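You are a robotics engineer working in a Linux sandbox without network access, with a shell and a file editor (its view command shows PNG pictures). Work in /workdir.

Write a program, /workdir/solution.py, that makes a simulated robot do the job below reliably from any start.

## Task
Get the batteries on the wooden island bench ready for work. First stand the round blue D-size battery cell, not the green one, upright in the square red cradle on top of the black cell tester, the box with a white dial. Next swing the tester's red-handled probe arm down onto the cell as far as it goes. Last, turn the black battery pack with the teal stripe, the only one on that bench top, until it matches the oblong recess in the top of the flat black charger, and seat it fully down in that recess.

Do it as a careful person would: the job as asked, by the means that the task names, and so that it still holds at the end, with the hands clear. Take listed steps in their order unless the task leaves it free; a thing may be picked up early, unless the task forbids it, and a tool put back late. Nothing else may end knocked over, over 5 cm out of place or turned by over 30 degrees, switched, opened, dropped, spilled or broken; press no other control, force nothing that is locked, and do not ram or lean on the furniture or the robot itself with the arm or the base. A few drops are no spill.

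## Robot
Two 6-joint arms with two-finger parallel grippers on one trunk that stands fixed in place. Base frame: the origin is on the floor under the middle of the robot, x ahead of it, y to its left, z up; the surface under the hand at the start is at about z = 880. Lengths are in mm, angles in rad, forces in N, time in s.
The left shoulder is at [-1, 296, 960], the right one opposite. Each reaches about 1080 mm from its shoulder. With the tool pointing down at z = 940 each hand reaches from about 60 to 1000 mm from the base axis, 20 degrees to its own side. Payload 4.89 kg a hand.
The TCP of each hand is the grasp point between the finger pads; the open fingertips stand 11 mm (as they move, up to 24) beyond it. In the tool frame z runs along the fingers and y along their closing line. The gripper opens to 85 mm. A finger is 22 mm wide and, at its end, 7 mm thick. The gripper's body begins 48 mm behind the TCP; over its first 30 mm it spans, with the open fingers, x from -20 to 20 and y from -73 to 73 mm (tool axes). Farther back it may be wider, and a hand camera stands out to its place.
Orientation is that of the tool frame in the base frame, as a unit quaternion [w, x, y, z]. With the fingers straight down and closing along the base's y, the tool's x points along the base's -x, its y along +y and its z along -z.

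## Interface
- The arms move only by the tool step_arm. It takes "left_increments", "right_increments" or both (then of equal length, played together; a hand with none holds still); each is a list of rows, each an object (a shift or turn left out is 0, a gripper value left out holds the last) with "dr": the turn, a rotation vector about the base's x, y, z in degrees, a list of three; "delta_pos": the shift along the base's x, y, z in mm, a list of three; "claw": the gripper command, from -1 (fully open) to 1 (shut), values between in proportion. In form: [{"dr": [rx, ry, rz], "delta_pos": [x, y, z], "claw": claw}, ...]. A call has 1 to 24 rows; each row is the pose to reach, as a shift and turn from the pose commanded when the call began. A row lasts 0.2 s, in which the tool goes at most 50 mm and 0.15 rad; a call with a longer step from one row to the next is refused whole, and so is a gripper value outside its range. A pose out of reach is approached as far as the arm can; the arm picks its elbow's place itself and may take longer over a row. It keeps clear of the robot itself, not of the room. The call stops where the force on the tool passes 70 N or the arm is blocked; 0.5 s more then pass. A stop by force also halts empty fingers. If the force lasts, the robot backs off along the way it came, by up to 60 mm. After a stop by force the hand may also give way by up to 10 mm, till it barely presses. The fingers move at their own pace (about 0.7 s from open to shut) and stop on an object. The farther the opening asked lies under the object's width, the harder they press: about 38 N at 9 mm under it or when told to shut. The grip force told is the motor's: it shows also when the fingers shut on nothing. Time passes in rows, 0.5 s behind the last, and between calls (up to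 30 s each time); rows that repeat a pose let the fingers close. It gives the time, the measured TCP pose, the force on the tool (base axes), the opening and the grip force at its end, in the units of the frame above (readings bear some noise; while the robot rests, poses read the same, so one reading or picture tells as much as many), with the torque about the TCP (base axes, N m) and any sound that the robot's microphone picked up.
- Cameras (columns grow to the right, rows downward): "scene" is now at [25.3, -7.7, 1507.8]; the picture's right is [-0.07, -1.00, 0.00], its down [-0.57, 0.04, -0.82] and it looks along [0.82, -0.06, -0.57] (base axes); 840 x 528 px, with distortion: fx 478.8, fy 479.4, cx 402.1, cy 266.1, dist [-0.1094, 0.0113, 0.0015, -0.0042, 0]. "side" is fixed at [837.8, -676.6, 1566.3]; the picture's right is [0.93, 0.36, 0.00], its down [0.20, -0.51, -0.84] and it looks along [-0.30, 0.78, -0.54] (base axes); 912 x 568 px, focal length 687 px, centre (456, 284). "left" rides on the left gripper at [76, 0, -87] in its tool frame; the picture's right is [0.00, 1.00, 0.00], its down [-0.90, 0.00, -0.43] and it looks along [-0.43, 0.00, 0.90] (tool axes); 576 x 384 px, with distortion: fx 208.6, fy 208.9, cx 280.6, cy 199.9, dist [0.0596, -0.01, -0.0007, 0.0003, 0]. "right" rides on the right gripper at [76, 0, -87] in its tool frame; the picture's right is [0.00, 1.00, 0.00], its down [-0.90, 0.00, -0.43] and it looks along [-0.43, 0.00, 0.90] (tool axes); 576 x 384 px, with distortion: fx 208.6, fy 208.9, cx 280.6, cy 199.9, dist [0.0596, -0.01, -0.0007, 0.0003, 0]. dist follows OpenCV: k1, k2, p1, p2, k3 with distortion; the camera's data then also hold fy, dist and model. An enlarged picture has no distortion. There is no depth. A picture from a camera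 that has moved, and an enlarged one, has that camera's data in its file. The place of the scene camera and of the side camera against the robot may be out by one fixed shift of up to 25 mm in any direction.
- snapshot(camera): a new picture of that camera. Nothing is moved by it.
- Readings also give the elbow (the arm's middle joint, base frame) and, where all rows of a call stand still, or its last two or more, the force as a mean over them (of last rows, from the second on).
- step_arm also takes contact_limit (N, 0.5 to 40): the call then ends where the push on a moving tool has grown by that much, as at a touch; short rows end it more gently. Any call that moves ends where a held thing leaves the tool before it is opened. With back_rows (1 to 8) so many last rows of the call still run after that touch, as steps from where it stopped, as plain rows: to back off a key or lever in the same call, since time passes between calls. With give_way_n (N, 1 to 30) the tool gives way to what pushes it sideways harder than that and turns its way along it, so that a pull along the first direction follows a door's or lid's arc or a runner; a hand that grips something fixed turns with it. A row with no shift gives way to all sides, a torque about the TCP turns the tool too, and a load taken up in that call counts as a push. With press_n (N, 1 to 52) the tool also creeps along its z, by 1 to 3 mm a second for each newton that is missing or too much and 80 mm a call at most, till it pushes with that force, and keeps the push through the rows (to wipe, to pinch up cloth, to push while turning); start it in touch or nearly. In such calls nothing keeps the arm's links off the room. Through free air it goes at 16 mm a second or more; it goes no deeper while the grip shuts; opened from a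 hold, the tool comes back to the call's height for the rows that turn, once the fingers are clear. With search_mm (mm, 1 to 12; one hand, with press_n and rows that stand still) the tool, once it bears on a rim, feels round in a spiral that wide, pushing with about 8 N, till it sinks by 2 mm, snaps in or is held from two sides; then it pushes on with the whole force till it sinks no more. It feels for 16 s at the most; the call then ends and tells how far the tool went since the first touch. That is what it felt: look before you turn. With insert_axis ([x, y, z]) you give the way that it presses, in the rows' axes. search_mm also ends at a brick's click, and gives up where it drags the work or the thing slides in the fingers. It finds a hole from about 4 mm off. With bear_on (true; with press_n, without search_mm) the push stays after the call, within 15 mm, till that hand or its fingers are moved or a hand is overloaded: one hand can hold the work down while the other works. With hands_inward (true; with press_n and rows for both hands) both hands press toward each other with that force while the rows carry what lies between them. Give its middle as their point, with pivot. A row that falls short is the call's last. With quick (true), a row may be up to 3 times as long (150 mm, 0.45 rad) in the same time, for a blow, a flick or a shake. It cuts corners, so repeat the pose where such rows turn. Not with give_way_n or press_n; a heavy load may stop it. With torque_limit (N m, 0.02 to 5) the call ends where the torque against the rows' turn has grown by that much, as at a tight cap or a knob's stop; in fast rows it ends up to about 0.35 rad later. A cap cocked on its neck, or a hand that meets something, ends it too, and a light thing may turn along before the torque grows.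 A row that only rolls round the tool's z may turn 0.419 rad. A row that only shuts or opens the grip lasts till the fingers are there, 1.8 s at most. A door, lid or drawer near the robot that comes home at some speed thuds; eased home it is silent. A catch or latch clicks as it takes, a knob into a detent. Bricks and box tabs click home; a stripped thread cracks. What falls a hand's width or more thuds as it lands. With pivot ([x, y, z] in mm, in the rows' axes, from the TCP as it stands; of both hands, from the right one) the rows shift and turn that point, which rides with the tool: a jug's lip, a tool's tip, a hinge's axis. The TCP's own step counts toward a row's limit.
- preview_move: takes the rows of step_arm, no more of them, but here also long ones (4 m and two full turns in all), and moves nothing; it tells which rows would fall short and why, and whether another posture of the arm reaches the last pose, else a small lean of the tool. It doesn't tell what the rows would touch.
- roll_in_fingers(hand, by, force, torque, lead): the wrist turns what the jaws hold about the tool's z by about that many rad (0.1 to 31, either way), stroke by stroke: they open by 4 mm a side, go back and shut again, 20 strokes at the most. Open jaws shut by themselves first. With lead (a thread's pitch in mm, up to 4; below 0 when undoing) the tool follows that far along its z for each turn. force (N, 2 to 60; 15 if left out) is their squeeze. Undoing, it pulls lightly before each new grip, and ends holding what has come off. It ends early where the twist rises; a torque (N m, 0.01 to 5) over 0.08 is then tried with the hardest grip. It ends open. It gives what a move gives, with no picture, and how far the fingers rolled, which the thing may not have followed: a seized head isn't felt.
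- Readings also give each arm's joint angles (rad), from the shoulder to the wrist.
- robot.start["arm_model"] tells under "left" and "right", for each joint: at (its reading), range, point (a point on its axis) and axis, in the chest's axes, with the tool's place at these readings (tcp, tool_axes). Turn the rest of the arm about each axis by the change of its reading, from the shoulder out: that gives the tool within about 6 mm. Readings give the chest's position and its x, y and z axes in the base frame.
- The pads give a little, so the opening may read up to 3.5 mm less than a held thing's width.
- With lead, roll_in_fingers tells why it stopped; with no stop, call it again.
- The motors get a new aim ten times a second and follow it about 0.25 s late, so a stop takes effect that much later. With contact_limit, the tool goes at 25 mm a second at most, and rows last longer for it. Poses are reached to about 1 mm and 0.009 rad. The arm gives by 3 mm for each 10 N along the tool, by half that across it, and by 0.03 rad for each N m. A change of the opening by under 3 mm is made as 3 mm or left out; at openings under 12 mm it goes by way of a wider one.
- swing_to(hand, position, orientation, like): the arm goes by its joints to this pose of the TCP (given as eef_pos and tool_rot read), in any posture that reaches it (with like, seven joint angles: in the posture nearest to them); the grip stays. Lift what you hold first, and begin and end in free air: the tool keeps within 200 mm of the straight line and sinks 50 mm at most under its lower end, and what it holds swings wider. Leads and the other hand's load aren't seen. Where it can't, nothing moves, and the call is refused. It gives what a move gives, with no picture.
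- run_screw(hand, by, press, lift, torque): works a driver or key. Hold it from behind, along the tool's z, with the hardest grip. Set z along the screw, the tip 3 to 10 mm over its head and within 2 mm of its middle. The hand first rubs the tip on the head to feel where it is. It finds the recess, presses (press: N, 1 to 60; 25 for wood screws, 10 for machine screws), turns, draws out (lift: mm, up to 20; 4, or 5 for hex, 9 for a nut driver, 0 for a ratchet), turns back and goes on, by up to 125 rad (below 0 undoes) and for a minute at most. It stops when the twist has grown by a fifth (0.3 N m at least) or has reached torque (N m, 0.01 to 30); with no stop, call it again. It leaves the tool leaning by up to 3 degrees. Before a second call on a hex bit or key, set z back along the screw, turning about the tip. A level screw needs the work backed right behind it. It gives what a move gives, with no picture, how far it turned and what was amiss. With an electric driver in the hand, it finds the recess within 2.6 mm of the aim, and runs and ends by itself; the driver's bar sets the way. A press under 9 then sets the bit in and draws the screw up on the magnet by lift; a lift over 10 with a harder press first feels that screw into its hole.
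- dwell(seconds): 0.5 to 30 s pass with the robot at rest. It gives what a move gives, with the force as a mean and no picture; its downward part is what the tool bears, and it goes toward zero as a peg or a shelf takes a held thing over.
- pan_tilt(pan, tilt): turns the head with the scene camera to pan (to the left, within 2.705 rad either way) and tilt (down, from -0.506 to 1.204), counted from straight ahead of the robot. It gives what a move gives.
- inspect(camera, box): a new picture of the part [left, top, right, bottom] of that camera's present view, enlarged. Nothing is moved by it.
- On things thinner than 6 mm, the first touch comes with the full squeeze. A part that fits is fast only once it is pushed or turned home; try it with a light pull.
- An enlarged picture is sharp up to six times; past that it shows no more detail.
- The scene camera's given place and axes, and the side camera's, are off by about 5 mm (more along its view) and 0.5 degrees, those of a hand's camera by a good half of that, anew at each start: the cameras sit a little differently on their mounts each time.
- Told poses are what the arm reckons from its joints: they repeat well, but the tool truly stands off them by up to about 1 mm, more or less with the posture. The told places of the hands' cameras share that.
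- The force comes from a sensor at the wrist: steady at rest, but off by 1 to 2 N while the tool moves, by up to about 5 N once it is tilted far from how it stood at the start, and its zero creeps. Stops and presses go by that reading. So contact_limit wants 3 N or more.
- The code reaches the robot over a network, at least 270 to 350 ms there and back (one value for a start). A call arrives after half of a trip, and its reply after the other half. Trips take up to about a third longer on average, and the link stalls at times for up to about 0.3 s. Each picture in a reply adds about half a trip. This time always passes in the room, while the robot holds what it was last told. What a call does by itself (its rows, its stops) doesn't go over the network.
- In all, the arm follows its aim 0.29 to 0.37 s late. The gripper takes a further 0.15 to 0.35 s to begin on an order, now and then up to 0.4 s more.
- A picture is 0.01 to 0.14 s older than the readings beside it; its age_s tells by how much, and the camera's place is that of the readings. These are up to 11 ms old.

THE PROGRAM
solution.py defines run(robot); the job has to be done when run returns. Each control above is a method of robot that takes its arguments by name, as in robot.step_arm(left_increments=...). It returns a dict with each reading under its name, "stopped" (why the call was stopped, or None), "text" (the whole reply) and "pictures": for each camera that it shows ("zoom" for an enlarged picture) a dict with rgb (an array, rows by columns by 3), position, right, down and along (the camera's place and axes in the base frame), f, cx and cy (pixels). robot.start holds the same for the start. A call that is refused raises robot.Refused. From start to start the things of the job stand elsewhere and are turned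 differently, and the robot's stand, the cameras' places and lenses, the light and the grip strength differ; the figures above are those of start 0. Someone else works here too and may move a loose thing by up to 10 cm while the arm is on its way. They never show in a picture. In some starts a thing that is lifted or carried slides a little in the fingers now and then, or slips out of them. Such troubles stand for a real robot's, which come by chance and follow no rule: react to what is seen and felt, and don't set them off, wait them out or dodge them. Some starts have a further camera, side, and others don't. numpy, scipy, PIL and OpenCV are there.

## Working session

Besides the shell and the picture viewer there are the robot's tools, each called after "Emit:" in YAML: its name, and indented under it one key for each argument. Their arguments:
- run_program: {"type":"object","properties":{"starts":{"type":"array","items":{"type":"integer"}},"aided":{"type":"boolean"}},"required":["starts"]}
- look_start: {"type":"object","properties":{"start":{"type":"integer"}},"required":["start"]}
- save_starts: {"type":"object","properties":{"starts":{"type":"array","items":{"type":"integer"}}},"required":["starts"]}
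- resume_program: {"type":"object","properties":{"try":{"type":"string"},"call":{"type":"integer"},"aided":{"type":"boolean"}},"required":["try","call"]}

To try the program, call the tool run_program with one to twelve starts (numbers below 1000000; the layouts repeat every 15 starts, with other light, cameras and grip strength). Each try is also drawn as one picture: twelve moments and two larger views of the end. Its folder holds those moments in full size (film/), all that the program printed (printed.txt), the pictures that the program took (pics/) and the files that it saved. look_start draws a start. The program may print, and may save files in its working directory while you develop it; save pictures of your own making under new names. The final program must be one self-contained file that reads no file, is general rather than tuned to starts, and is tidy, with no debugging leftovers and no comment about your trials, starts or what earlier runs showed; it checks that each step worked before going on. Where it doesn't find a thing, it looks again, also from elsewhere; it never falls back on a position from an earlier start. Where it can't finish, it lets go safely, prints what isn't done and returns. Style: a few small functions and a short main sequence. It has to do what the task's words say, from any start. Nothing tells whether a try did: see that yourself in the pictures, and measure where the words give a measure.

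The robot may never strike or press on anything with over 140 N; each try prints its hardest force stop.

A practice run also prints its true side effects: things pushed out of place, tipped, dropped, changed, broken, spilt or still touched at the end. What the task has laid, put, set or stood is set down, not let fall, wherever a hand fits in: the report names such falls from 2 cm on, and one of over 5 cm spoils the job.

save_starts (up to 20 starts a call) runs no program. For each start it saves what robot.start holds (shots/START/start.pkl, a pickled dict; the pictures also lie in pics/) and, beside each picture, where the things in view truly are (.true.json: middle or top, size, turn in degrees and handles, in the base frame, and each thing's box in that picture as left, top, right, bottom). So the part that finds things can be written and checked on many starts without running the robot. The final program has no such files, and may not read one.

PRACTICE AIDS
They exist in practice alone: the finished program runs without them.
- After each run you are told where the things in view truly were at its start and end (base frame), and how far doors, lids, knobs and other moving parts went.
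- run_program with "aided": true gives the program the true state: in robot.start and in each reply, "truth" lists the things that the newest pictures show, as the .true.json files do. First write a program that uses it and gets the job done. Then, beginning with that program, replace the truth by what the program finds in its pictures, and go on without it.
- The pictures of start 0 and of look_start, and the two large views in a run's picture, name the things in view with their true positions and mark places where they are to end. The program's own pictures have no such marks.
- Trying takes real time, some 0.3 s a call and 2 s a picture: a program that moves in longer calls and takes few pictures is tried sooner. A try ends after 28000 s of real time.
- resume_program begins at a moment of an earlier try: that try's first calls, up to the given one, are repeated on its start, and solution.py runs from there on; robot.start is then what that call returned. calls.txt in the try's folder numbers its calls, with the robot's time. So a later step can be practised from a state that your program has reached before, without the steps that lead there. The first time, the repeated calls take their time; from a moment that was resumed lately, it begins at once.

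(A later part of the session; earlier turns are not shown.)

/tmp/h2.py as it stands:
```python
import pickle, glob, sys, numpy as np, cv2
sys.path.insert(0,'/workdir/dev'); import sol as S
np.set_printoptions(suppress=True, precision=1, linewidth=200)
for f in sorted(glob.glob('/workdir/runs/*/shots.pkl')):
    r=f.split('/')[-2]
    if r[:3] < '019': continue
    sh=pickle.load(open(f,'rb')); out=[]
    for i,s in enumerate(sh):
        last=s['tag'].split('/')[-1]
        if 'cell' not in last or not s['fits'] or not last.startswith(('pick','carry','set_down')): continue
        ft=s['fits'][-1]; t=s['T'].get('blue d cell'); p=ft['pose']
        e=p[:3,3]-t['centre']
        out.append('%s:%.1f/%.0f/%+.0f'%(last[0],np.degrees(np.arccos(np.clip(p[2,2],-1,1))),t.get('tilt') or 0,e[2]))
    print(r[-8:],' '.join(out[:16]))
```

Emit:
run_program:
  starts: [119,5009,404,419,403,402]
  aided: true

```text
start 119: the program ran to its end; ended at 154 s after 94 calls; force stops 0; side effects: none; picture: runs/026_start119/film.png
truly, at the start (base frame, mm): blue d cell middle [798.0, -186.0, 910.0], turned 9.0 degrees; cell tester cradle top [824.0, -25.0, 955.0], turned -45.0 degrees; cell tester probe middle [853.0, 4.0, 1100.0], turned to 0.0 degrees (shut 0.0, open 90.0); battery pack middle [603.0, -70.0, 906.0], turned 101.0 degrees; charger dock top [677.0, 111.0, 920.0], turned -45.0 degrees
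truly, at the end (base frame, mm): blue d cell middle [824.0, -24.0, 985.0], turned 9.0 degrees; cell tester cradle top [824.0, -25.0, 955.0], turned -45.0 degrees; cell tester probe middle [795.0, -54.0, 1019.0], turned to 89.3 degrees (shut 0.0, open 90.0); battery pack middle [677.0, 111.0, 946.0], turned 135.0 degrees; charger dock top [677.0, 111.0, 920.0], turned -45.0 degrees; cell test button middle [764.0, -35.0, 962.0], slid to -0.0 (shut 0.0, open 5.0); cell tester middle [812.0, -37.0, 952.0], turned -45.0 degrees; green d cell middle [711.0, -208.0, 910.0], turned -45.0 degrees; soldering station middle [994.0, -166.0, 927.0], turned -45.0 degrees; pack charger middle [682.0, 117.0, 906.0], turned -45.0 degrees; soldering station switch middle [964.0, -246.0, 919.0], turned to -0.0 degrees (shut 0.0, open 50.0); trailer lamp board middle [810.0, -307.0, 889.0], turned -45.0 degrees; pack charger plug middle [902.0, 209.0, 1010.0], turned -45.0 degrees; pack charger cord middle [835.0, 180.0, 919.0]; reel of solder wire middle [857.0, -379.0, 894.0], turned -140.0 degrees; soldering iron middle [1008.0, -321.0, 920.0], turned -45.0 degrees
truly, parts that move: cell tester probe turns from 0 (shut) to 90 (open) degrees: 0 at the start, 0 to 89.3 on the way, 89.3 at the end; cell test button slides from 0 (shut) to 5 (open) mm: -0 at the start, -0 to -0 on the way, -0 at the end; batteries drawer slides from 0 (shut) to 336 (open) mm: 0 at the start, 0 to 0 on the way, 0 at the end; soldering station switch turns from 0 (shut) to 50 (open) degrees: -0 at the start, -0 to -0 on the way, -0 at the end

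start 5009: the program ran to its end; ended at 173 s after 109 calls; force stops 0; side effects: none; picture: runs/026_start5009/film.png
truly, at the start (base frame, mm): blue d cell middle [798.0, -186.0, 910.0], turned 9.0 degrees; cell tester cradle top [824.0, -25.0, 955.0], turned -45.0 degrees; cell tester probe middle [853.0, 4.0, 1100.0], turned to 0.0 degrees (shut 0.0, open 90.0); battery pack middle [603.0, -70.0, 906.0], turned 101.0 degrees; charger dock top [677.0, 111.0, 920.0], turned -45.0 degrees
truly, at the end (base frame, mm): blue d cell middle [825.0, -25.0, 985.0], turned 9.0 degrees; cell tester cradle top [824.0, -25.0, 955.0], turned -45.0 degrees; cell tester probe middle [795.0, -54.0, 1019.0], turned to 89.3 degrees (shut 0.0, open 90.0); battery pack middle [677.0, 112.0, 946.0], turned 135.0 degrees; charger dock top [677.0, 111.0, 920.0], turned -45.0 degrees; cell test button middle [764.0, -35.0, 962.0], slid to -0.0 (shut 0.0, open 5.0); cell tester middle [812.0, -37.0, 952.0], turned -45.0 degrees; green d cell middle [711.0, -208.0, 910.0], turned -45.0 degrees; soldering station middle [994.0, -166.0, 927.0], turned -45.0 degrees; pack charger middle [682.0, 117.0, 906.0], turned -45.0 degrees; soldering station switch middle [964.0, -246.0, 919.0], turned to -0.0 degrees (shut 0.0, open 50.0); trailer lamp board middle [810.0, -307.0, 889.0], turned -45.0 degrees; pack charger plug middle [902.0, 209.0, 1010.0], turned -45.0 degrees; pack charger cord middle [835.0, 180.0, 919.0]; reel of solder wire middle [857.0, -379.0, 894.0], turned -140.0 degrees; soldering iron middle [1008.0, -321.0, 920.0], turned -45.0 degrees
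truly, parts that move: cell tester probe turns from 0 (shut) to 90 (open) degrees: 0 at the start, 0 to 89.4 on the way, 89.3 at the end; cell test button slides from 0 (shut) to 5 (open) mm: -0 at the start, -0 to -0 on the way, -0 at the end; batteries drawer slides from 0 (shut) to 336 (open) mm: 0 at the start, 0 to 0 on the way, 0 at the end; soldering station switch turns from 0 (shut) to 50 (open) degrees: -0 at the start, -0 to -0 on the way, -0 at the end
126 Starting over: stopped in row 4 (right hand): the held thing left the tool; the commanded pose is now the measured one

start 404: the program ran to its end; ended at 166 s after 104 calls; force stops 0; side effects: none; picture: runs/026_start404/film.png
truly, at the start (base frame, mm): blue d cell middle [798.0, -186.0, 910.0], turned 9.0 degrees; cell tester cradle top [824.0, -25.0, 955.0], turned -45.0 degrees; cell tester probe middle [853.0, 4.0, 1100.0], turned to 0.0 degrees (shut 0.0, open 90.0); battery pack middle [603.0, -70.0, 906.0], turned 101.0 degrees; charger dock top [677.0, 111.0, 920.0], turned -45.0 degrees
truly, at the end (base frame, mm): blue d cell middle [824.0, -25.0, 985.0], turned 12.0 degrees; cell tester cradle top [824.0, -25.0, 955.0], turned -45.0 degrees; cell tester probe middle [795.0, -54.0, 1019.0], turned to 89.3 degrees (shut 0.0, open 90.0); battery pack middle [677.0, 112.0, 946.0], turned 135.0 degrees; charger dock top [677.0, 111.0, 920.0], turned -45.0 degrees; cell test button middle [764.0, -35.0, 962.0], slid to -0.0 (shut 0.0, open 5.0); cell tester middle [812.0, -37.0, 952.0], turned -45.0 degrees; green d cell middle [711.0, -209.0, 910.0], turned -45.0 degrees; soldering station middle [993.0, -166.0, 927.0], turned -45.0 degrees; pack charger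 middle [682.0, 117.0, 906.0], turned -45.0 degrees; soldering station switch middle [964.0, -247.0, 919.0], turned to -0.0 degrees (shut 0.0, open 50.0); pack charger plug middle [902.0, 209.0, 1010.0], turned -45.0 degrees; trailer lamp board middle [810.0, -308.0, 889.0], turned -45.0 degrees; pack charger cord middle [835.0, 180.0, 919.0]; reel of solder wire middle [857.0, -379.0, 894.0], turned -140.0 degrees; soldering iron middle [1008.0, -321.0, 920.0], turned -45.0 degrees
truly, parts that move: cell tester probe turns from 0 (shut) to 90 (open) degrees: 0 at the start, 0 to 89.5 on the way, 89.3 at the end; cell test button slides from 0 (shut) to 5 (open) mm: -0 at the start, -0 to -0 on the way, -0 at the end; batteries drawer slides from 0 (shut) to 336 (open) mm: 0 at the start, 0 to 0 on the way, 0 at the end; soldering station switch turns from 0 (shut) to 50 (open) degrees: -0 at the start, -0 to -0 on the way, -0 at the end
46 Starting over: the blue cell is not where it should be

start 419: the program ran to its end; ended at 151 s after 94 calls; force stops 0; side effects: none; picture: runs/026_start419/film.png
truly, at the start (base frame, mm): blue d cell middle [798.0, -186.0, 910.0], turned 9.0 degrees; cell tester cradle top [824.0, -25.0, 955.0], turned -45.0 degrees; cell tester probe middle [853.0, 4.0, 1100.0], turned to 0.0 degrees (shut 0.0, open 90.0); battery pack middle [603.0, -70.0, 906.0], turned 101.0 degrees; charger dock top [677.0, 111.0, 920.0], turned -45.0 degrees
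truly, at the end (base frame, mm): blue d cell middle [824.0, -24.0, 985.0], turned 9.0 degrees; cell tester cradle top [824.0, -25.0, 955.0], turned -45.0 degrees; cell tester probe middle [795.0, -54.0, 1019.0], turned to 89.3 degrees (shut 0.0, open 90.0); battery pack middle [677.0, 111.0, 946.0], turned 135.0 degrees; charger dock top [677.0, 111.0, 920.0], turned -45.0 degrees; cell test button middle [764.0, -35.0, 962.0], slid to -0.0 (shut 0.0, open 5.0); cell tester middle [812.0, -37.0, 952.0], turned -45.0 degrees; green d cell middle [711.0, -209.0, 910.0], turned -45.0 degrees; soldering station middle [993.0, -166.0, 927.0], turned -45.0 degrees; pack charger middle [682.0, 117.0, 906.0], turned -45.0 degrees; soldering station switch middle [964.0, -247.0, 919.0], turned to -0.0 degrees (shut 0.0, open 50.0); trailer lamp board middle [810.0, -308.0, 889.0], turned -45.0 degrees; pack charger plug middle [902.0, 209.0, 1010.0], turned -45.0 degrees; pack charger cord middle [835.0, 180.0, 919.0]; reel of solder wire middle [857.0, -379.0, 894.0], turned -140.0 degrees; soldering iron middle [1008.0, -321.0, 920.0], turned -45.0 degrees
truly, parts that move: cell tester probe turns from 0 (shut) to 90 (open) degrees: 0 at the start, 0 to 89.4 on the way, 89.3 at the end; cell test button slides from 0 (shut) to 5 (open) mm: -0 at the start, -0 to -0 on the way, -0 at the end; batteries drawer slides from 0 (shut) to 336 (open) mm: 0 at the start, 0 to 0 on the way, 0 at the end; soldering station switch turns from 0 (shut) to 50 (open) degrees: -0 at the start, -0 to -0 on the way, -0 at the end

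start 403: the program ran to its end; ended at 178 s after 107 calls; force stops 0; side effects: none; picture: runs/026_start403/film.png
truly, at the start (base frame, mm): blue d cell middle [783.0, -216.0, 910.0], turned -57.0 degrees; cell tester cradle top [824.0, -25.0, 955.0], turned -45.0 degrees; cell tester probe middle [853.0, 4.0, 1100.0], turned to 0.0 degrees (shut 0.0, open 90.0); battery pack middle [513.0, -120.0, 906.0], turned 98.0 degrees; charger dock top [677.0, 111.0, 920.0], turned -45.0 degrees
truly, at the end (base frame, mm): blue d cell middle [824.0, -24.0, 985.0], turned -63.0 degrees; cell tester cradle top [824.0, -25.0, 955.0], turned -45.0 degrees; cell tester probe middle [795.0, -54.0, 1019.0], turned to 89.3 degrees (shut 0.0, open 90.0); battery pack middle [677.0, 111.0, 946.0], turned 135.0 degrees; charger dock top [677.0, 111.0, 920.0], turned -45.0 degrees; cell test button middle [764.0, -35.0, 962.0], slid to -0.0 (shut 0.0, open 5.0); cell tester middle [812.0, -37.0, 952.0], turned -45.0 degrees; green d cell middle [711.0, -208.0, 910.0], turned -45.0 degrees; soldering station middle [994.0, -166.0, 927.0], turned -45.0 degrees; pack charger middle [682.0, 117.0, 906.0], turned -45.0 degrees; soldering station switch middle [964.0, -246.0, 919.0], turned to -0.0 degrees (shut 0.0, open 50.0); trailer lamp board middle [810.0, -307.0, 889.0], turned -45.0 degrees; pack charger plug middle [902.0, 209.0, 1010.0], turned -45.0 degrees; pack charger cord middle [835.0, 180.0, 919.0]; reel of solder wire middle [857.0, -379.0, 894.0], turned -140.0 degrees; soldering iron middle [1008.0, -321.0, 920.0], turned -45.0 degrees
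truly, parts that move: cell tester probe turns from 0 (shut) to 90 (open) degrees: 0 at the start, 0 to 89.4 on the way, 89.3 at the end; cell test button slides from 0 (shut) to 5 (open) mm: -0 at the start, -0 to -0 on the way, -0 at the end; batteries drawer slides from 0 (shut) to 336 (open) mm: 0 at the start, 0 to 0 on the way, 0 at the end; soldering station switch turns from 0 (shut) to 50 (open) degrees: -0 at the start, -0 to -0 on the way, -0 at the end
52 Starting over: the blue cell is not where it should be

start 402: the program ran to its end; ended at 175 s after 110 calls; force stops 0; side effects: none; picture: runs/026_start402/film.png
truly, at the start (base frame, mm): blue d cell middle [769.0, -191.0, 910.0], turned 130.0 degrees; cell tester cradle top [824.0, -25.0, 955.0], turned -45.0 degrees; cell tester probe middle [853.0, 4.0, 1100.0], turned to 0.0 degrees (shut 0.0, open 90.0); battery pack middle [578.0, -34.0, 906.0], turned 143.0 degrees; charger dock top [677.0, 111.0, 920.0], turned -45.0 degrees
truly, at the end (base frame, mm): blue d cell middle [825.0, -25.0, 985.0], turned -150.0 degrees; cell tester cradle top [824.0, -25.0, 955.0], turned -45.0 degrees; cell tester probe middle [795.0, -54.0, 1019.0], turned to 89.3 degrees (shut 0.0, open 90.0); battery pack middle [678.0, 112.0, 946.0], turned 135.0 degrees; charger dock top [677.0, 111.0, 920.0], turned -45.0 degrees; cell test button middle [764.0, -35.0, 962.0], slid to -0.0 (shut 0.0, open 5.0); cell tester middle [812.0, -37.0, 952.0], turned -45.0 degrees; green d cell middle [711.0, -208.0, 910.0], turned -45.0 degrees; soldering station middle [994.0, -166.0, 927.0], turned -45.0 degrees; pack charger middle [682.0, 117.0, 906.0], turned -45.0 degrees; soldering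 station switch middle [964.0, -246.0, 919.0], turned to -0.0 degrees (shut 0.0, open 50.0); trailer lamp board middle [810.0, -307.0, 889.0], turned -45.0 degrees; pack charger plug middle [902.0, 209.0, 1010.0], turned -45.0 degrees; pack charger cord middle [835.0, 180.0, 919.0]; reel of solder wire middle [857.0, -379.0, 894.0], turned -140.0 degrees; soldering iron middle [1008.0, -321.0, 920.0], turned -45.0 degrees
truly, parts that move: cell tester probe turns from 0 (shut) to 90 (open) degrees: 0 at the start, 0 to 89.4 on the way, 89.3 at the end; cell test button slides from 0 (shut) to 5 (open) mm: -0 at the start, -0 to -0 on the way, -0 at the end; batteries drawer slides from 0 (shut) to 336 (open) mm: 0 at the start, 0 to 0 on the way, 0 at the end; soldering station switch turns from 0 (shut) to 50 (open) degrees: -0 at the start, -0 to -0 on the way, -0 at the end
45 Starting over: the blue cell is not where it should be
```

```bash
cd /workdir && cp dev/sol.py solution.py && sed -i "s/r\[:3\] < '019'/r[:3] < '026'/" /tmp/h2.py && python /tmp/h2.py; grep -v "met 0.[0-4]" runs/026_start402/log.txt | sed -n 8,36p | cut -c1-175
```

```text
start119 p:0.0/0/+0 p:0.3/0/+0 p:0.3/0/+1 c:0.2/0/+1 c:0.2/0/+0 c:0.3/1/+0 s:0.6/0/+0
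start402 p:0.0/0/+0 p:0.0/0/+0 p:0.3/0/-0 p:0.3/0/+0 c:0.4/0/+0 c:0.3/0/-0 c:0.1/0/-0 s:0.9/0/-0
start403 p:0.0/0/+0 p:0.0/0/+0 p:0.0/0/+0 p:0.5/0/-1 p:0.8/0/-0 c:0.6/0/-0 c:0.1/0/-1 c:0.1/0/-0 s:0.2/0/-0
start404 p:0.0/0/+0 p:0.0/0/+0 p:0.4/0/-0 p:0.3/0/-0 c:0.5/0/-1 c:0.3/0/-0 c:0.6/1/-1 s:0.5/0/-1
start419 p:0.0/0/+0 p:0.6/0/-1 p:0.8/0/-1 c:0.6/0/-1 c:0.5/1/-1 c:0.5/1/+0 s:0.9/0/-1
tart5009 p:0.0/0/+0 p:0.4/0/-0 p:0.5/0/-0 c:0.5/0/+0 c:0.2/1/-0 c:0.4/1/+0 s:0.2/1/+1
  30.7    #6 measure:cradle/locate:cradle red met 0.99 cov 0.79 (822.5 -26.4 955.0 yaw 44.9 tilt 0.0) moved 7.8 err [-1.5 -1.4  0. ] tilt None
  33.4   #7 transfer:cell/measure:cradle red met 0.98 cov 0.71 (823.1 -26.1 955.0 yaw 45.2 tilt 0.0) moved 0.7 err [-0.9 -1.1  0. ] tilt None
  38.9   #9 transfer:cell/locate:cell blue met 0.89 cov 0.76 (768.5 -192.3 910.0 yaw -1.3 tilt 0.0) moved 3.9 err [-0.5 -1.3  0. ] tilt 0
  38.9   #9 transfer:cell/locate:cell blue met 0.52 cov 0.50 (782.6 -191.2 896.5 yaw 3.5 tilt 90.0) moved 4.1 err [ 13.6  -0.2 -13.5] tilt 0
  38.9   #9 transfer:cell/locate:cell blue met 0.89 cov 0.76 (768.5 -192.2 910.0 yaw -0.5 tilt 0.0) moved 2.7 err [-0.5 -1.2  0. ] tilt 0
  38.9  room [0.2, 0.0, 0.3, 0.3, 0.3, 0.4, 3.7, 0.3, 4.6, 0.3, 4.2, 0.4, 3.2, 0.2, 3.1, 3.4] took 1
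  45.1   RAISE pick:cell the blue cell is not where it should be
  45.1  PRINT Starting over: the blue cell is not where it should be
  53.4   #12 transfer:cell/locate:cell blue met 0.90 cov 0.76 (754.3 -241.1 910.0 yaw -1.9 tilt 0.0) moved 1.1 err [-0.7 -2.1  0. ] tilt 0
  53.4   #12 transfer:cell/locate:cell blue met 0.89 cov 0.77 (754.3 -241.2 910.0 yaw 3.1 tilt 0.0) moved 2.9 err [-0.7 -2.2  0. ] tilt 0
  53.4  room [9.7, 12.8, 5.8, 10.2, 6.0, 6.7, 4.0, 2.8, 3.2, 1.4, 0.9, 0.5, 0.3, 0.3, 0.0, 0.0] took 14
  60.2   #13 transfer:cell/pick:cell blue met 0.77 cov 0.78 (754.6 -240.2 910.0 yaw -35.1 tilt 0.0) moved 0.9 err [-0.4 -1.2  0. ] tilt 0
  60.2   arm None [754.8, -240.3, 923.4] [0.0, 0.2, 0.8] 56.0 []
  70.0   #16 transfer:cell/carry:cell blue met 0.58 cov 0.67 (754.2 -241.5 1024.4 yaw -35.3 tilt 0.4) moved 0.1 err [-0.8 -0.5  0.4] tilt 0
  73.9   #17 transfer:cell/carry:cell blue met 0.64 cov 0.80 (757.4 -90.8 1025.0 yaw 45.3 tilt 0.3) moved 1.4 err [-0.6 -0.8 -0. ] tilt 0
  76.2   #18 transfer:cell/carry:cell blue met 0.77 cov 0.79 (823.1 -25.9 1024.6 yaw 45.2 tilt 0.1) moved 0.5 err [-0.9 -0.9 -0.4] tilt 0
  77.9   arm stopped in row 1 (right hand): the force on the tool changed by as much as was asked; the commanded pose now lies on the row's line, as far along as the tool got 
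  80.6   #19 transfer:cell/set_down:cell blue met 0.55 cov 0.77 (824.4 -25.1 984.8 yaw 45.3 tilt 0.9) moved 1.3 err [-0.6 -0.1 -0.2] tilt 0
  88.9   #21 transfer:cell/rests_in:cell blue met 0.79 cov 0.71 (825.0 -25.9 984.6 yaw 46.4 tilt 1.9) moved 1.9 err [-0.  -0.9 -0.4] tilt 0
  93.2   #22 lower_probe/probe_angle red met 1.00 cov 0.92 (852.1 3.1 1016.9 yaw 45.2 tilt 0.1) moved 0.2 true 0.0
  93.2   #22 lower_probe/probe_angle red met 0.77 cov 0.82 (852.3 3.3 1016.9 yaw 45.2 tilt 6.9) moved 0.4 true 0.0
 105.0  arm stopped in row 7 (right hand): the force on the tool changed by as much as was asked; the commanded pose now lies on the row's line, as far along as the tool got [
 112.2   #23 lower_probe/probe_angle red met 0.62 cov 0.89 (852.0 3.5 1016.9 yaw 39.1 tilt 82.4) moved 0.6 true 89.3
 112.2   #23 lower_probe/probe_angle red met 0.96 cov 0.99 (852.0 3.3 1016.9 yaw 62.2 tilt 88.4) moved 0.3 true 89.3
 115.0    #24 measure:recess/locate:recess gold met 1.00 cov 0.95 (676.0 109.2 920.0 yaw 43.9 tilt 0.0) moved 0.2 err [-1.  -1.8  0. ] tilt None
 115.0    #24 measure:recess/locate:recess gold met 1.00 cov 0.92 (676.1 109.3 919.8 yaw 45.0 tilt 0.0) moved 0.8 err [-0.9 -1.7 -0.2] tilt None
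 117.8   #25 transfer:pack/measure:recess gold met 0.95 cov 0.97 (676.3 110.0 920.0 yaw 45.0 tilt 0.0) moved 0.9 err [-0.7 -1.   0. ] tilt None
 134.5   #29 transfer:pack/locate:pack white met 0.93 cov 0.83 (578.2 -35.5 906.0 yaw 53.3 tilt 0.0) moved 0.8 err [ 0.2 -1.5  0. ] tilt 0
 134.5   #29 transfer:pack/locate:pack white met 0.93 cov 0.83 (578.2 -35.5 906.0 yaw 53.3 tilt 0.0) moved 14.6 err [ 0.2 -1.5  0. ] tilt 0
```

```bash
cd /workdir && cmp dev/sol.py solution.py && grep -n -i "truth\|open(\|pickle\|debug\|trial" solution.py; python -m pyflakes solution.py 2>&1 | head -3
```

```text
python3.13: No module named pyflakes
```

Emit:
run_program:
  starts: [900014,900013,900012,900011,900010,900009,900008,900007,900006,900005]
  aided: false

```text
start 900014: the program ran to its end; ended at 154 s after 94 calls; force stops 0; side effects: none; picture: runs/027_start900014/film.png
truly, at the start (base frame, mm): blue d cell middle [798.0, -186.0, 910.0], turned 9.0 degrees; cell tester cradle top [824.0, -25.0, 955.0], turned -45.0 degrees; cell tester probe middle [853.0, 4.0, 1100.0], turned to 0.0 degrees (shut 0.0, open 90.0); battery pack middle [603.0, -70.0, 906.0], turned 101.0 degrees; charger dock top [677.0, 111.0, 920.0], turned -45.0 degrees
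truly, at the end (base frame, mm): blue d cell middle [824.0, -24.0, 985.0], turned 8.0 degrees; cell tester cradle top [824.0, -25.0, 955.0], turned -45.0 degrees; cell tester probe middle [795.0, -54.0, 1019.0], turned to 89.3 degrees (shut 0.0, open 90.0); battery pack middle [677.0, 111.0, 946.0], turned 135.0 degrees; charger dock top [677.0, 111.0, 920.0], turned -45.0 degrees; cell test button middle [764.0, -35.0, 962.0], slid to -0.0 (shut 0.0, open 5.0); cell tester middle [812.0, -37.0, 952.0], turned -45.0 degrees; green d cell middle [711.0, -208.0, 910.0], turned -45.0 degrees; soldering station middle [994.0, -166.0, 927.0], turned -45.0 degrees; pack charger middle [682.0, 117.0, 906.0], turned -45.0 degrees; soldering station switch middle [964.0, -246.0, 919.0], turned to -0.0 degrees (shut 0.0, open 50.0); pack charger plug middle [902.0, 209.0, 1010.0], turned -45.0 degrees; trailer lamp board middle [810.0, -307.0, 889.0], turned -45.0 degrees; pack charger cord middle [835.0, 180.0, 919.0]; reel of solder wire middle [857.0, -379.0, 894.0], turned -140.0 degrees; soldering iron middle [1008.0, -321.0, 920.0], turned -45.0 degrees
truly, parts that move: cell tester probe turns from 0 (shut) to 90 (open) degrees: 0 at the start, 0 to 89.4 on the way, 89.3 at the end; cell test button slides from 0 (shut) to 5 (open) mm: -0 at the start, -0 to -0 on the way, -0 at the end; batteries drawer slides from 0 (shut) to 336 (open) mm: 0 at the start, 0 to 0 on the way, 0 at the end; soldering station switch turns from 0 (shut) to 50 (open) degrees: -0 at the start, -0 to -0 on the way, -0 at the end

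start 900013: the program ran to its end; ended at 156 s after 94 calls; force stops 0; side effects: none; picture: runs/027_start900013/film.png
truly, at the start (base frame, mm): blue d cell middle [783.0, -216.0, 910.0], turned -57.0 degrees; cell tester cradle top [824.0, -25.0, 955.0], turned -45.0 degrees; cell tester probe middle [853.0, 4.0, 1100.0], turned to 0.0 degrees (shut 0.0, open 90.0); battery pack middle [513.0, -120.0, 906.0], turned 98.0 degrees; charger dock top [677.0, 111.0, 920.0], turned -45.0 degrees
truly, at the end (base frame, mm): blue d cell middle [825.0, -24.0, 985.0], turned -57.0 degrees; cell tester cradle top [824.0, -25.0, 955.0], turned -45.0 degrees; cell tester probe middle [795.0, -54.0, 1019.0], turned to 89.3 degrees (shut 0.0, open 90.0); battery pack middle [677.0, 111.0, 946.0], turned 135.0 degrees; charger dock top [677.0, 111.0, 920.0], turned -45.0 degrees; cell test button middle [764.0, -35.0, 962.0], slid to -0.0 (shut 0.0, open 5.0); cell tester middle [812.0, -37.0, 952.0], turned -45.0 degrees; green d cell middle [711.0, -208.0, 910.0], turned -45.0 degrees; soldering station middle [994.0, -166.0, 927.0], turned -45.0 degrees; pack charger middle [682.0, 117.0, 906.0], turned -45.0 degrees; soldering station switch middle [964.0, -246.0, 919.0], turned to -0.0 degrees (shut 0.0, open 50.0); trailer lamp board middle [810.0, -307.0, 889.0], turned -45.0 degrees; pack charger plug middle [902.0, 209.0, 1010.0], turned -45.0 degrees; pack charger cord middle [835.0, 180.0, 919.0]; reel of solder wire middle [857.0, -379.0, 894.0], turned -140.0 degrees; soldering iron middle [1008.0, -321.0, 920.0], turned -45.0 degrees
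truly, parts that move: cell tester probe turns from 0 (shut) to 90 (open) degrees: 0 at the start, 0 to 89.4 on the way, 89.3 at the end; cell test button slides from 0 (shut) to 5 (open) mm: -0 at the start, -0 to -0 on the way, -0 at the end; batteries drawer slides from 0 (shut) to 336 (open) mm: 0 at the start, 0 to 0 on the way, 0 at the end; soldering station switch turns from 0 (shut) to 50 (open) degrees: -0 at the start, -0 to -0 on the way, -0 at the end

start 900012: the program ran to its end; ended at 148 s after 94 calls; force stops 0; side effects: none; picture: runs/027_start900012/film.png
truly, at the start (base frame, mm): blue d cell middle [769.0, -191.0, 910.0], turned 130.0 degrees; cell tester cradle top [824.0, -25.0, 955.0], turned -45.0 degrees; cell tester probe middle [853.0, 4.0, 1100.0], turned to 0.0 degrees (shut 0.0, open 90.0); battery pack middle [578.0, -34.0, 906.0], turned 143.0 degrees; charger dock top [677.0, 111.0, 920.0], turned -45.0 degrees
truly, at the end (base frame, mm): blue d cell middle [824.0, -25.0, 985.0], turned 140.0 degrees; cell tester cradle top [824.0, -25.0, 955.0], turned -45.0 degrees; cell tester probe middle [795.0, -54.0, 1019.0], turned to 89.3 degrees (shut 0.0, open 90.0); battery pack middle [677.0, 112.0, 946.0], turned 135.0 degrees; charger dock top [677.0, 111.0, 920.0], turned -45.0 degrees; cell test button middle [764.0, -35.0, 962.0], slid to -0.0 (shut 0.0, open 5.0); cell tester middle [812.0, -37.0, 952.0], turned -45.0 degrees; green d cell middle [711.0, -208.0, 910.0], turned -45.0 degrees; soldering station middle [994.0, -166.0, 927.0], turned -45.0 degrees; pack charger middle [682.0, 117.0, 906.0], turned -45.0 degrees; soldering station switch middle [964.0, -246.0, 919.0],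 turned to -0.0 degrees (shut 0.0, open 50.0); trailer lamp board middle [810.0, -307.0, 889.0], turned -45.0 degrees; pack charger plug middle [902.0, 209.0, 1010.0], turned -45.0 degrees; pack charger cord middle [835.0, 180.0, 919.0]; reel of solder wire middle [857.0, -379.0, 894.0], turned -140.0 degrees; soldering iron middle [1008.0, -321.0, 920.0], turned -45.0 degrees
truly, parts that move: cell tester probe turns from 0 (shut) to 90 (open) degrees: 0 at the start, 0 to 89.5 on the way, 89.3 at the end; cell test button slides from 0 (shut) to 5 (open) mm: -0 at the start, -0 to -0 on the way, -0 at the end; soldering station switch turns from 0 (shut) to 50 (open) degrees: -0 at the start, -0 to -0 on the way, -0 at the end

start 900011: the program ran to its end; ended at 146 s after 94 calls; force stops 0; side effects: none; picture: runs/027_start900011/film.png
truly, at the start (base frame, mm): blue d cell middle [690.0, -283.0, 910.0], turned -36.0 degrees; cell tester cradle top [824.0, -25.0, 955.0], turned -45.0 degrees; cell tester probe middle [853.0, 4.0, 1100.0], turned to 0.0 degrees (shut 0.0, open 90.0); battery pack middle [566.0, -2.0, 906.0], turned 90.0 degrees; charger dock top [677.0, 111.0, 920.0], turned -45.0 degrees
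truly, at the end (base frame, mm): blue d cell middle [825.0, -24.0, 985.0], turned -32.0 degrees; cell tester cradle top [824.0, -25.0, 955.0], turned -45.0 degrees; cell tester probe middle [795.0, -54.0, 1019.0], turned to 89.3 degrees (shut 0.0, open 90.0); battery pack middle [677.0, 111.0, 946.0], turned 135.0 degrees; charger dock top [677.0, 111.0, 920.0], turned -45.0 degrees; cell test button middle [764.0, -35.0, 962.0], slid to -0.0 (shut 0.0, open 5.0); cell tester middle [812.0, -37.0, 952.0], turned -45.0 degrees; green d cell middle [711.0, -208.0, 910.0], turned -45.0 degrees; soldering station middle [994.0, -166.0, 927.0], turned -45.0 degrees; pack charger middle [682.0, 117.0, 906.0], turned -45.0 degrees; soldering station switch middle [964.0, -246.0, 919.0], turned to -0.0 degrees (shut 0.0, open 50.0); trailer lamp board middle [810.0, -307.0, 889.0], turned -45.0 degrees; pack charger plug middle [902.0, 209.0, 1010.0], turned -45.0 degrees; pack charger cord middle [835.0, 180.0, 919.0]; reel of solder wire middle [857.0, -379.0, 894.0], turned -140.0 degrees; soldering iron middle [1008.0, -321.0, 920.0], turned -45.0 degrees
truly, parts that move: cell tester probe turns from 0 (shut) to 90 (open) degrees: 0 at the start, 0 to 89.4 on the way, 89.3 at the end; cell test button slides from 0 (shut) to 5 (open) mm: -0 at the start, -0 to -0 on the way, -0 at the end; batteries drawer slides from 0 (shut) to 336 (open) mm: 0 at the start, 0 to 0 on the way, 0 at the end; soldering station switch turns from 0 (shut) to 50 (open) degrees: -0 at the start, -0 to -0 on the way, -0 at the end

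start 900010: the program ran to its end; ended at 151 s after 94 calls; force stops 0; side effects: none; picture: runs/027_start900010/film.png
truly, at the start (base frame, mm): blue d cell middle [688.0, -257.0, 910.0], turned -46.0 degrees; cell tester cradle top [824.0, -25.0, 955.0], turned -45.0 degrees; cell tester probe middle [853.0, 4.0, 1100.0], turned to 0.0 degrees (shut 0.0, open 90.0); battery pack middle [600.0, -86.0, 906.0], turned -23.0 degrees; charger dock top [677.0, 111.0, 920.0], turned -45.0 degrees
truly, at the end (base frame, mm): blue d cell middle [825.0, -24.0, 985.0], turned -46.0 degrees; cell tester cradle top [824.0, -25.0, 955.0], turned -45.0 degrees; cell tester probe middle [795.0, -54.0, 1019.0], turned to 89.2 degrees (shut 0.0, open 90.0); battery pack middle [678.0, 111.0, 946.0], turned -45.0 degrees; charger dock top [677.0, 111.0, 920.0], turned -45.0 degrees; cell test button middle [764.0, -35.0, 962.0], slid to -0.0 (shut 0.0, open 5.0); cell tester middle [812.0, -37.0, 952.0], turned -45.0 degrees; green d cell middle [711.0, -209.0, 910.0], turned -45.0 degrees; soldering station middle [993.0, -166.0, 927.0], turned -45.0 degrees; pack charger middle [682.0, 117.0, 906.0], turned -45.0 degrees; soldering station switch middle [964.0, -247.0, 919.0], turned to -0.0 degrees (shut 0.0, open 50.0); trailer lamp board middle [810.0, -308.0, 889.0], turned -45.0 degrees; pack charger plug middle [902.0, 209.0, 1010.0], turned -45.0 degrees; pack charger cord middle [835.0, 180.0, 919.0]; reel of solder wire middle [857.0, -379.0, 894.0], turned -140.0 degrees; soldering iron middle [1008.0, -321.0, 920.0], turned -45.0 degrees
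truly, parts that move: cell tester probe turns from 0 (shut) to 90 (open) degrees: 0 at the start, 0 to 89.4 on the way, 89.2 at the end; cell test button slides from 0 (shut) to 5 (open) mm: -0 at the start, -0 to -0 on the way, -0 at the end; batteries drawer slides from 0 (shut) to 336 (open) mm: 0 at the start, 0 to 0 on the way, 0 at the end; soldering station switch turns from 0 (shut) to 50 (open) degrees: -0 at the start, -0 to -0 on the way, -0 at the end

start 900009: the program ran to its end; ended at 148 s after 94 calls; force stops 0; side effects: none; picture: runs/027_start900009/film.png
truly, at the start (base frame, mm): blue d cell middle [629.0, 5.0, 910.0], turned 91.0 degrees; cell tester cradle top [859.0, 11.0, 955.0], turned -45.0 degrees; cell tester probe middle [888.0, 40.0, 1100.0], turned to 0.0 degrees (shut 0.0, open 90.0); battery pack middle [576.0, -88.0, 906.0], turned 119.0 degrees; charger dock top [712.0, 147.0, 920.0], turned -45.0 degrees
truly, at the end (base frame, mm): blue d cell middle [859.0, 11.0, 985.0], turned 121.0 degrees; cell tester cradle top [859.0, 11.0, 955.0], turned -45.0 degrees; cell tester probe middle [830.0, -18.0, 1019.0], turned to 89.3 degrees (shut 0.0, open 90.0); battery pack middle [711.0, 147.0, 946.0], turned 135.0 degrees; charger dock top [712.0, 147.0, 920.0], turned -45.0 degrees; cell test button middle [799.0, 0.0, 962.0], slid to -0.0 (shut 0.0, open 5.0); cell tester middle [847.0, -1.0, 952.0], turned -45.0 degrees; green d cell middle [746.0, -173.0, 910.0], turned -45.0 degrees; soldering station middle [1029.0, -131.0, 927.0], turned -45.0 degrees; pack charger middle [718.0, 152.0, 906.0], turned -45.0 degrees; soldering station switch middle [999.0, -211.0, 919.0], turned to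 -0.0 degrees (shut 0.0, open 50.0); pack charger plug middle [937.0, 244.0, 1010.0], turned -45.0 degrees; trailer lamp board middle [845.0, -272.0, 889.0], turned -45.0 degrees; pack charger cord middle [870.0, 215.0, 919.0]; reel of solder wire middle [892.0, -343.0, 894.0], turned -140.0 degrees; soldering iron middle [1044.0, -285.0, 920.0], turned -45.0 degrees
truly, parts that move: cell tester probe turns from 0 (shut) to 90 (open) degrees: 0 at the start, 0 to 89.4 on the way, 89.3 at the end; cell test button slides from 0 (shut) to 5 (open) mm: -0 at the start, -0 to -0 on the way, -0 at the end; batteries drawer slides from 0 (shut) to 336 (open) mm: 0 at the start, 0 to 0 on the way, 0 at the end; soldering station switch turns from 0 (shut) to 50 (open) degrees: -0 at the start, -0 to -0 on the way, -0 at the end

start 900008: the program ran to its end; ended at 151 s after 94 calls; force stops 0; side effects: none; picture: runs/027_start900008/film.png
truly, at the start (base frame, mm): blue d cell middle [827.0, -285.0, 910.0], turned -172.0 degrees; cell tester cradle top [788.0, -60.0, 955.0], turned -45.0 degrees; cell tester probe middle [817.0, -31.0, 1100.0], turned to 0.0 degrees (shut 0.0, open 90.0); battery pack middle [633.0, -156.0, 906.0], turned 95.0 degrees; charger dock top [641.0, 76.0, 920.0], turned -45.0 degrees
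truly, at the end (base frame, mm): blue d cell middle [789.0, -60.0, 985.0], turned 179.0 degrees; cell tester cradle top [788.0, -60.0, 955.0], turned -45.0 degrees; cell tester probe middle [759.0, -89.0, 1019.0], turned to 89.3 degrees (shut 0.0, open 90.0); battery pack middle [641.0, 76.0, 946.0], turned 135.0 degrees; charger dock top [641.0, 76.0, 920.0], turned -45.0 degrees; cell test button middle [728.0, -71.0, 962.0], slid to -0.0 (shut 0.0, open 5.0); cell tester middle [776.0, -72.0, 952.0], turned -45.0 degrees; green d cell middle [675.0, -244.0, 910.0], turned -45.0 degrees; soldering station middle [958.0, -201.0, 927.0], turned -45.0 degrees; pack charger middle [647.0, 81.0, 906.0], turned -45.0 degrees; soldering station switch middle [929.0, -282.0, 919.0], turned to -0.0 degrees (shut 0.0, open 50.0); pack charger plug middle [867.0, 174.0, 1010.0], turned -45.0 degrees; trailer lamp board middle [774.0, -343.0, 889.0], turned -45.0 degrees; pack charger cord middle [799.0, 145.0, 919.0]; reel of solder wire middle [821.0, -414.0, 894.0], turned -140.0 degrees; soldering iron middle [973.0, -356.0, 920.0], turned -45.0 degrees
truly, parts that move: cell tester probe turns from 0 (shut) to 90 (open) degrees: 0 at the start, 0 to 89.4 on the way, 89.3 at the end; cell test button slides from 0 (shut) to 5 (open) mm: -0 at the start, -0 to -0 on the way, -0 at the end; soldering station switch turns from 0 (shut) to 50 (open) degrees: -0 at the start, -0 to -0 on the way, -0 at the end

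start 900007: the program ran to its end; ended at 237 s after 149 calls; force stops 0; side effects: none; picture: runs/027_start900007/film.png
truly, at the start (base frame, mm): blue d cell middle [595.0, -153.0, 910.0], turned -70.0 degrees; cell tester cradle top [788.0, -60.0, 955.0], turned -45.0 degrees; cell tester probe middle [817.0, -31.0, 1100.0], turned to 0.0 degrees (shut 0.0, open 90.0); battery pack middle [506.0, -63.0, 906.0], turned 88.0 degrees; charger dock top [641.0, 76.0, 920.0], turned -45.0 degrees
truly, at the end (base frame, mm): blue d cell middle [789.0, -59.0, 985.0], turned -84.0 degrees; cell tester cradle top [788.0, -60.0, 955.0], turned -45.0 degrees; cell tester probe middle [759.0, -89.0, 1019.0], turned to 89.3 degrees (shut 0.0, open 90.0); battery pack middle [642.0, 77.0, 946.0], turned 135.0 degrees; charger dock top [641.0, 76.0, 920.0], turned -45.0 degrees; cell test button middle [728.0, -71.0, 962.0], slid to -0.0 (shut 0.0, open 5.0); cell tester middle [776.0, -72.0, 952.0], turned -45.0 degrees; green d cell middle [675.0, -244.0, 910.0], turned -45.0 degrees; soldering station middle [958.0, -202.0, 927.0], turned -45.0 degrees; pack charger middle [647.0, 81.0, 906.0], turned -45.0 degrees; soldering station switch middle [929.0, -282.0, 919.0], turned to -0.0 degrees (shut 0.0, open 50.0); pack charger plug middle [867.0, 174.0, 1010.0], turned -45.0 degrees; trailer lamp board middle [774.0, -343.0, 889.0], turned -45.0 degrees; pack charger cord middle [799.0, 144.0, 919.0]; reel of solder wire middle [821.0, -414.0, 894.0], turned -140.0 degrees; soldering iron middle [973.0, -356.0, 920.0], turned -45.0 degrees
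truly, parts that move: cell tester probe turns from 0 (shut) to 90 (open) degrees: 0 at the start, 0 to 89.4 on the way, 89.3 at the end; cell test button slides from 0 (shut) to 5 (open) mm: -0 at the start, -0 to -0 on the way, -0 at the end; soldering station switch turns from 0 (shut) to 50 (open) degrees: -0 at the start, -0 to -0 on the way, -0 at the end
Starting over: stopped in row 5 (right hand): the held thing left the tool; the commanded pose is now the measured one
Starting over: the blue cell is not where it should be
Starting over: stopped in row 5 (right hand): the held thing left the tool; the commanded pose is now the measured one
Starting over: stopped in row 5 (right hand): the held thing left the tool; the commanded pose is now the measured one

start 900006: the program ran to its end; ended at 149 s after 94 calls; force stops 0; side effects: none; picture: runs/027_start900006/film.png
truly, at the start (base frame, mm): blue d cell middle [733.0, -339.0, 910.0], turned -38.0 degrees; cell tester cradle top [824.0, -25.0, 955.0], turned -45.0 degrees; cell tester probe middle [853.0, 4.0, 1100.0], turned to 0.0 degrees (shut 0.0, open 90.0); battery pack middle [489.0, -95.0, 906.0], turned -40.0 degrees; charger dock top [677.0, 111.0, 920.0], turned -45.0 degrees
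truly, at the end (base frame, mm): blue d cell middle [825.0, -24.0, 985.0], turned -38.0 degrees; cell tester cradle top [824.0, -25.0, 955.0], turned -45.0 degrees; cell tester probe middle [795.0, -54.0, 1019.0], turned to 89.2 degrees (shut 0.0, open 90.0); battery pack middle [677.0, 112.0, 946.0], turned -45.0 degrees; charger dock top [677.0, 111.0, 920.0], turned -45.0 degrees; cell test button middle [764.0, -35.0, 962.0], slid to -0.0 (shut 0.0, open 5.0); cell tester middle [812.0, -37.0, 952.0], turned -45.0 degrees; green d cell middle [711.0, -208.0, 910.0], turned -45.0 degrees; soldering station middle [994.0, -166.0, 927.0], turned -45.0 degrees; pack charger middle [682.0, 117.0, 906.0], turned -45.0 degrees; soldering station switch middle [964.0, -246.0, 919.0], turned to -0.0 degrees (shut 0.0, open 50.0); pack charger plug middle [902.0, 209.0, 1010.0], turned -45.0 degrees; trailer lamp board middle [810.0, -307.0, 889.0], turned -45.0 degrees; pack charger cord middle [835.0, 180.0, 919.0]; reel of solder wire middle [857.0, -379.0, 894.0], turned -140.0 degrees; soldering iron middle [1008.0, -321.0, 920.0], turned -45.0 degrees
truly, parts that move: cell tester probe turns from 0 (shut) to 90 (open) degrees: 0 at the start, 0 to 89.4 on the way, 89.2 at the end; cell test button slides from 0 (shut) to 5 (open) mm: -0 at the start, -0 to -0 on the way, -0 at the end; batteries drawer slides from 0 (shut) to 336 (open) mm: 0 at the start, 0 to 0 on the way, 0 at the end; soldering station switch turns from 0 (shut) to 50 (open) degrees: -0 at the start, -0 to -0 on the way, -0 at the end; heat gun switch turns from 0 (shut) to 50 (open) degrees: -0 at the start, -0 to -0 on the way, -0 at the end; wire drawer slides from 0 (shut) to 336 (open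) mm: 0 at the start, 0 to 0 on the way, 0 at the end

start 900005: the program ran to its end; ended at 227 s after 137 calls; force stops 0; side effects: none; picture: runs/027_start900005/film.png
truly, at the start (base frame, mm): blue d cell middle [735.0, -146.0, 910.0], turned -156.0 degrees; cell tester cradle top [824.0, -25.0, 955.0], turned -45.0 degrees; cell tester probe middle [853.0, 4.0, 1100.0], turned to 0.0 degrees (shut 0.0, open 90.0); battery pack middle [487.0, -81.0, 906.0], turned 78.0 degrees; charger dock top [677.0, 111.0, 920.0], turned -45.0 degrees
truly, at the end (base frame, mm): blue d cell middle [824.0, -25.0, 985.0], turned -154.0 degrees; cell tester cradle top [824.0, -25.0, 955.0], turned -45.0 degrees; cell tester probe middle [795.0, -54.0, 1019.0], turned to 89.3 degrees (shut 0.0, open 90.0); battery pack middle [677.0, 112.0, 946.0], turned 135.0 degrees; charger dock top [677.0, 111.0, 920.0], turned -45.0 degrees; cell test button middle [764.0, -35.0, 962.0], slid to -0.0 (shut 0.0, open 5.0); cell tester middle [812.0, -37.0, 952.0], turned -45.0 degrees; green d cell middle [711.0, -208.0, 910.0], turned -45.0 degrees; soldering station middle [994.0, -166.0, 927.0], turned -45.0 degrees; pack charger middle [682.0, 117.0, 906.0], turned -45.0 degrees; soldering station switch middle [964.0, -246.0, 919.0], turned to -0.0 degrees (shut 0.0, open 50.0); pack charger plug middle [902.0, 209.0, 1010.0], turned -45.0 degrees; trailer lamp board middle [810.0, -307.0, 889.0], turned -45.0 degrees; pack charger cord middle [835.0, 180.0, 919.0]; reel of solder wire middle [857.0, -379.0, 894.0], turned -140.0 degrees; soldering iron middle [1008.0, -321.0, 920.0], turned -45.0 degrees
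truly, parts that move: cell tester probe turns from 0 (shut) to 90 (open) degrees: 0 at the start, 0 to 89.4 on the way, 89.3 at the end; cell test button slides from 0 (shut) to 5 (open) mm: -0 at the start, -0 to -0 on the way, -0 at the end; batteries drawer slides from 0 (shut) to 336 (open) mm: 0 at the start, 0 to 0 on the way, 0 at the end; soldering station switch turns from 0 (shut) to 50 (open) degrees: -0 at the start, -0 to -0 on the way, -0 at the end
Starting over: the battery pack is not where it should be
Starting over: stopped in row 4 (right hand): the held thing left the tool; the commanded pose is now the measured one
Starting over: stopped in row 4 (right hand): the held thing left the tool; the commanded pose is now the measured one
```

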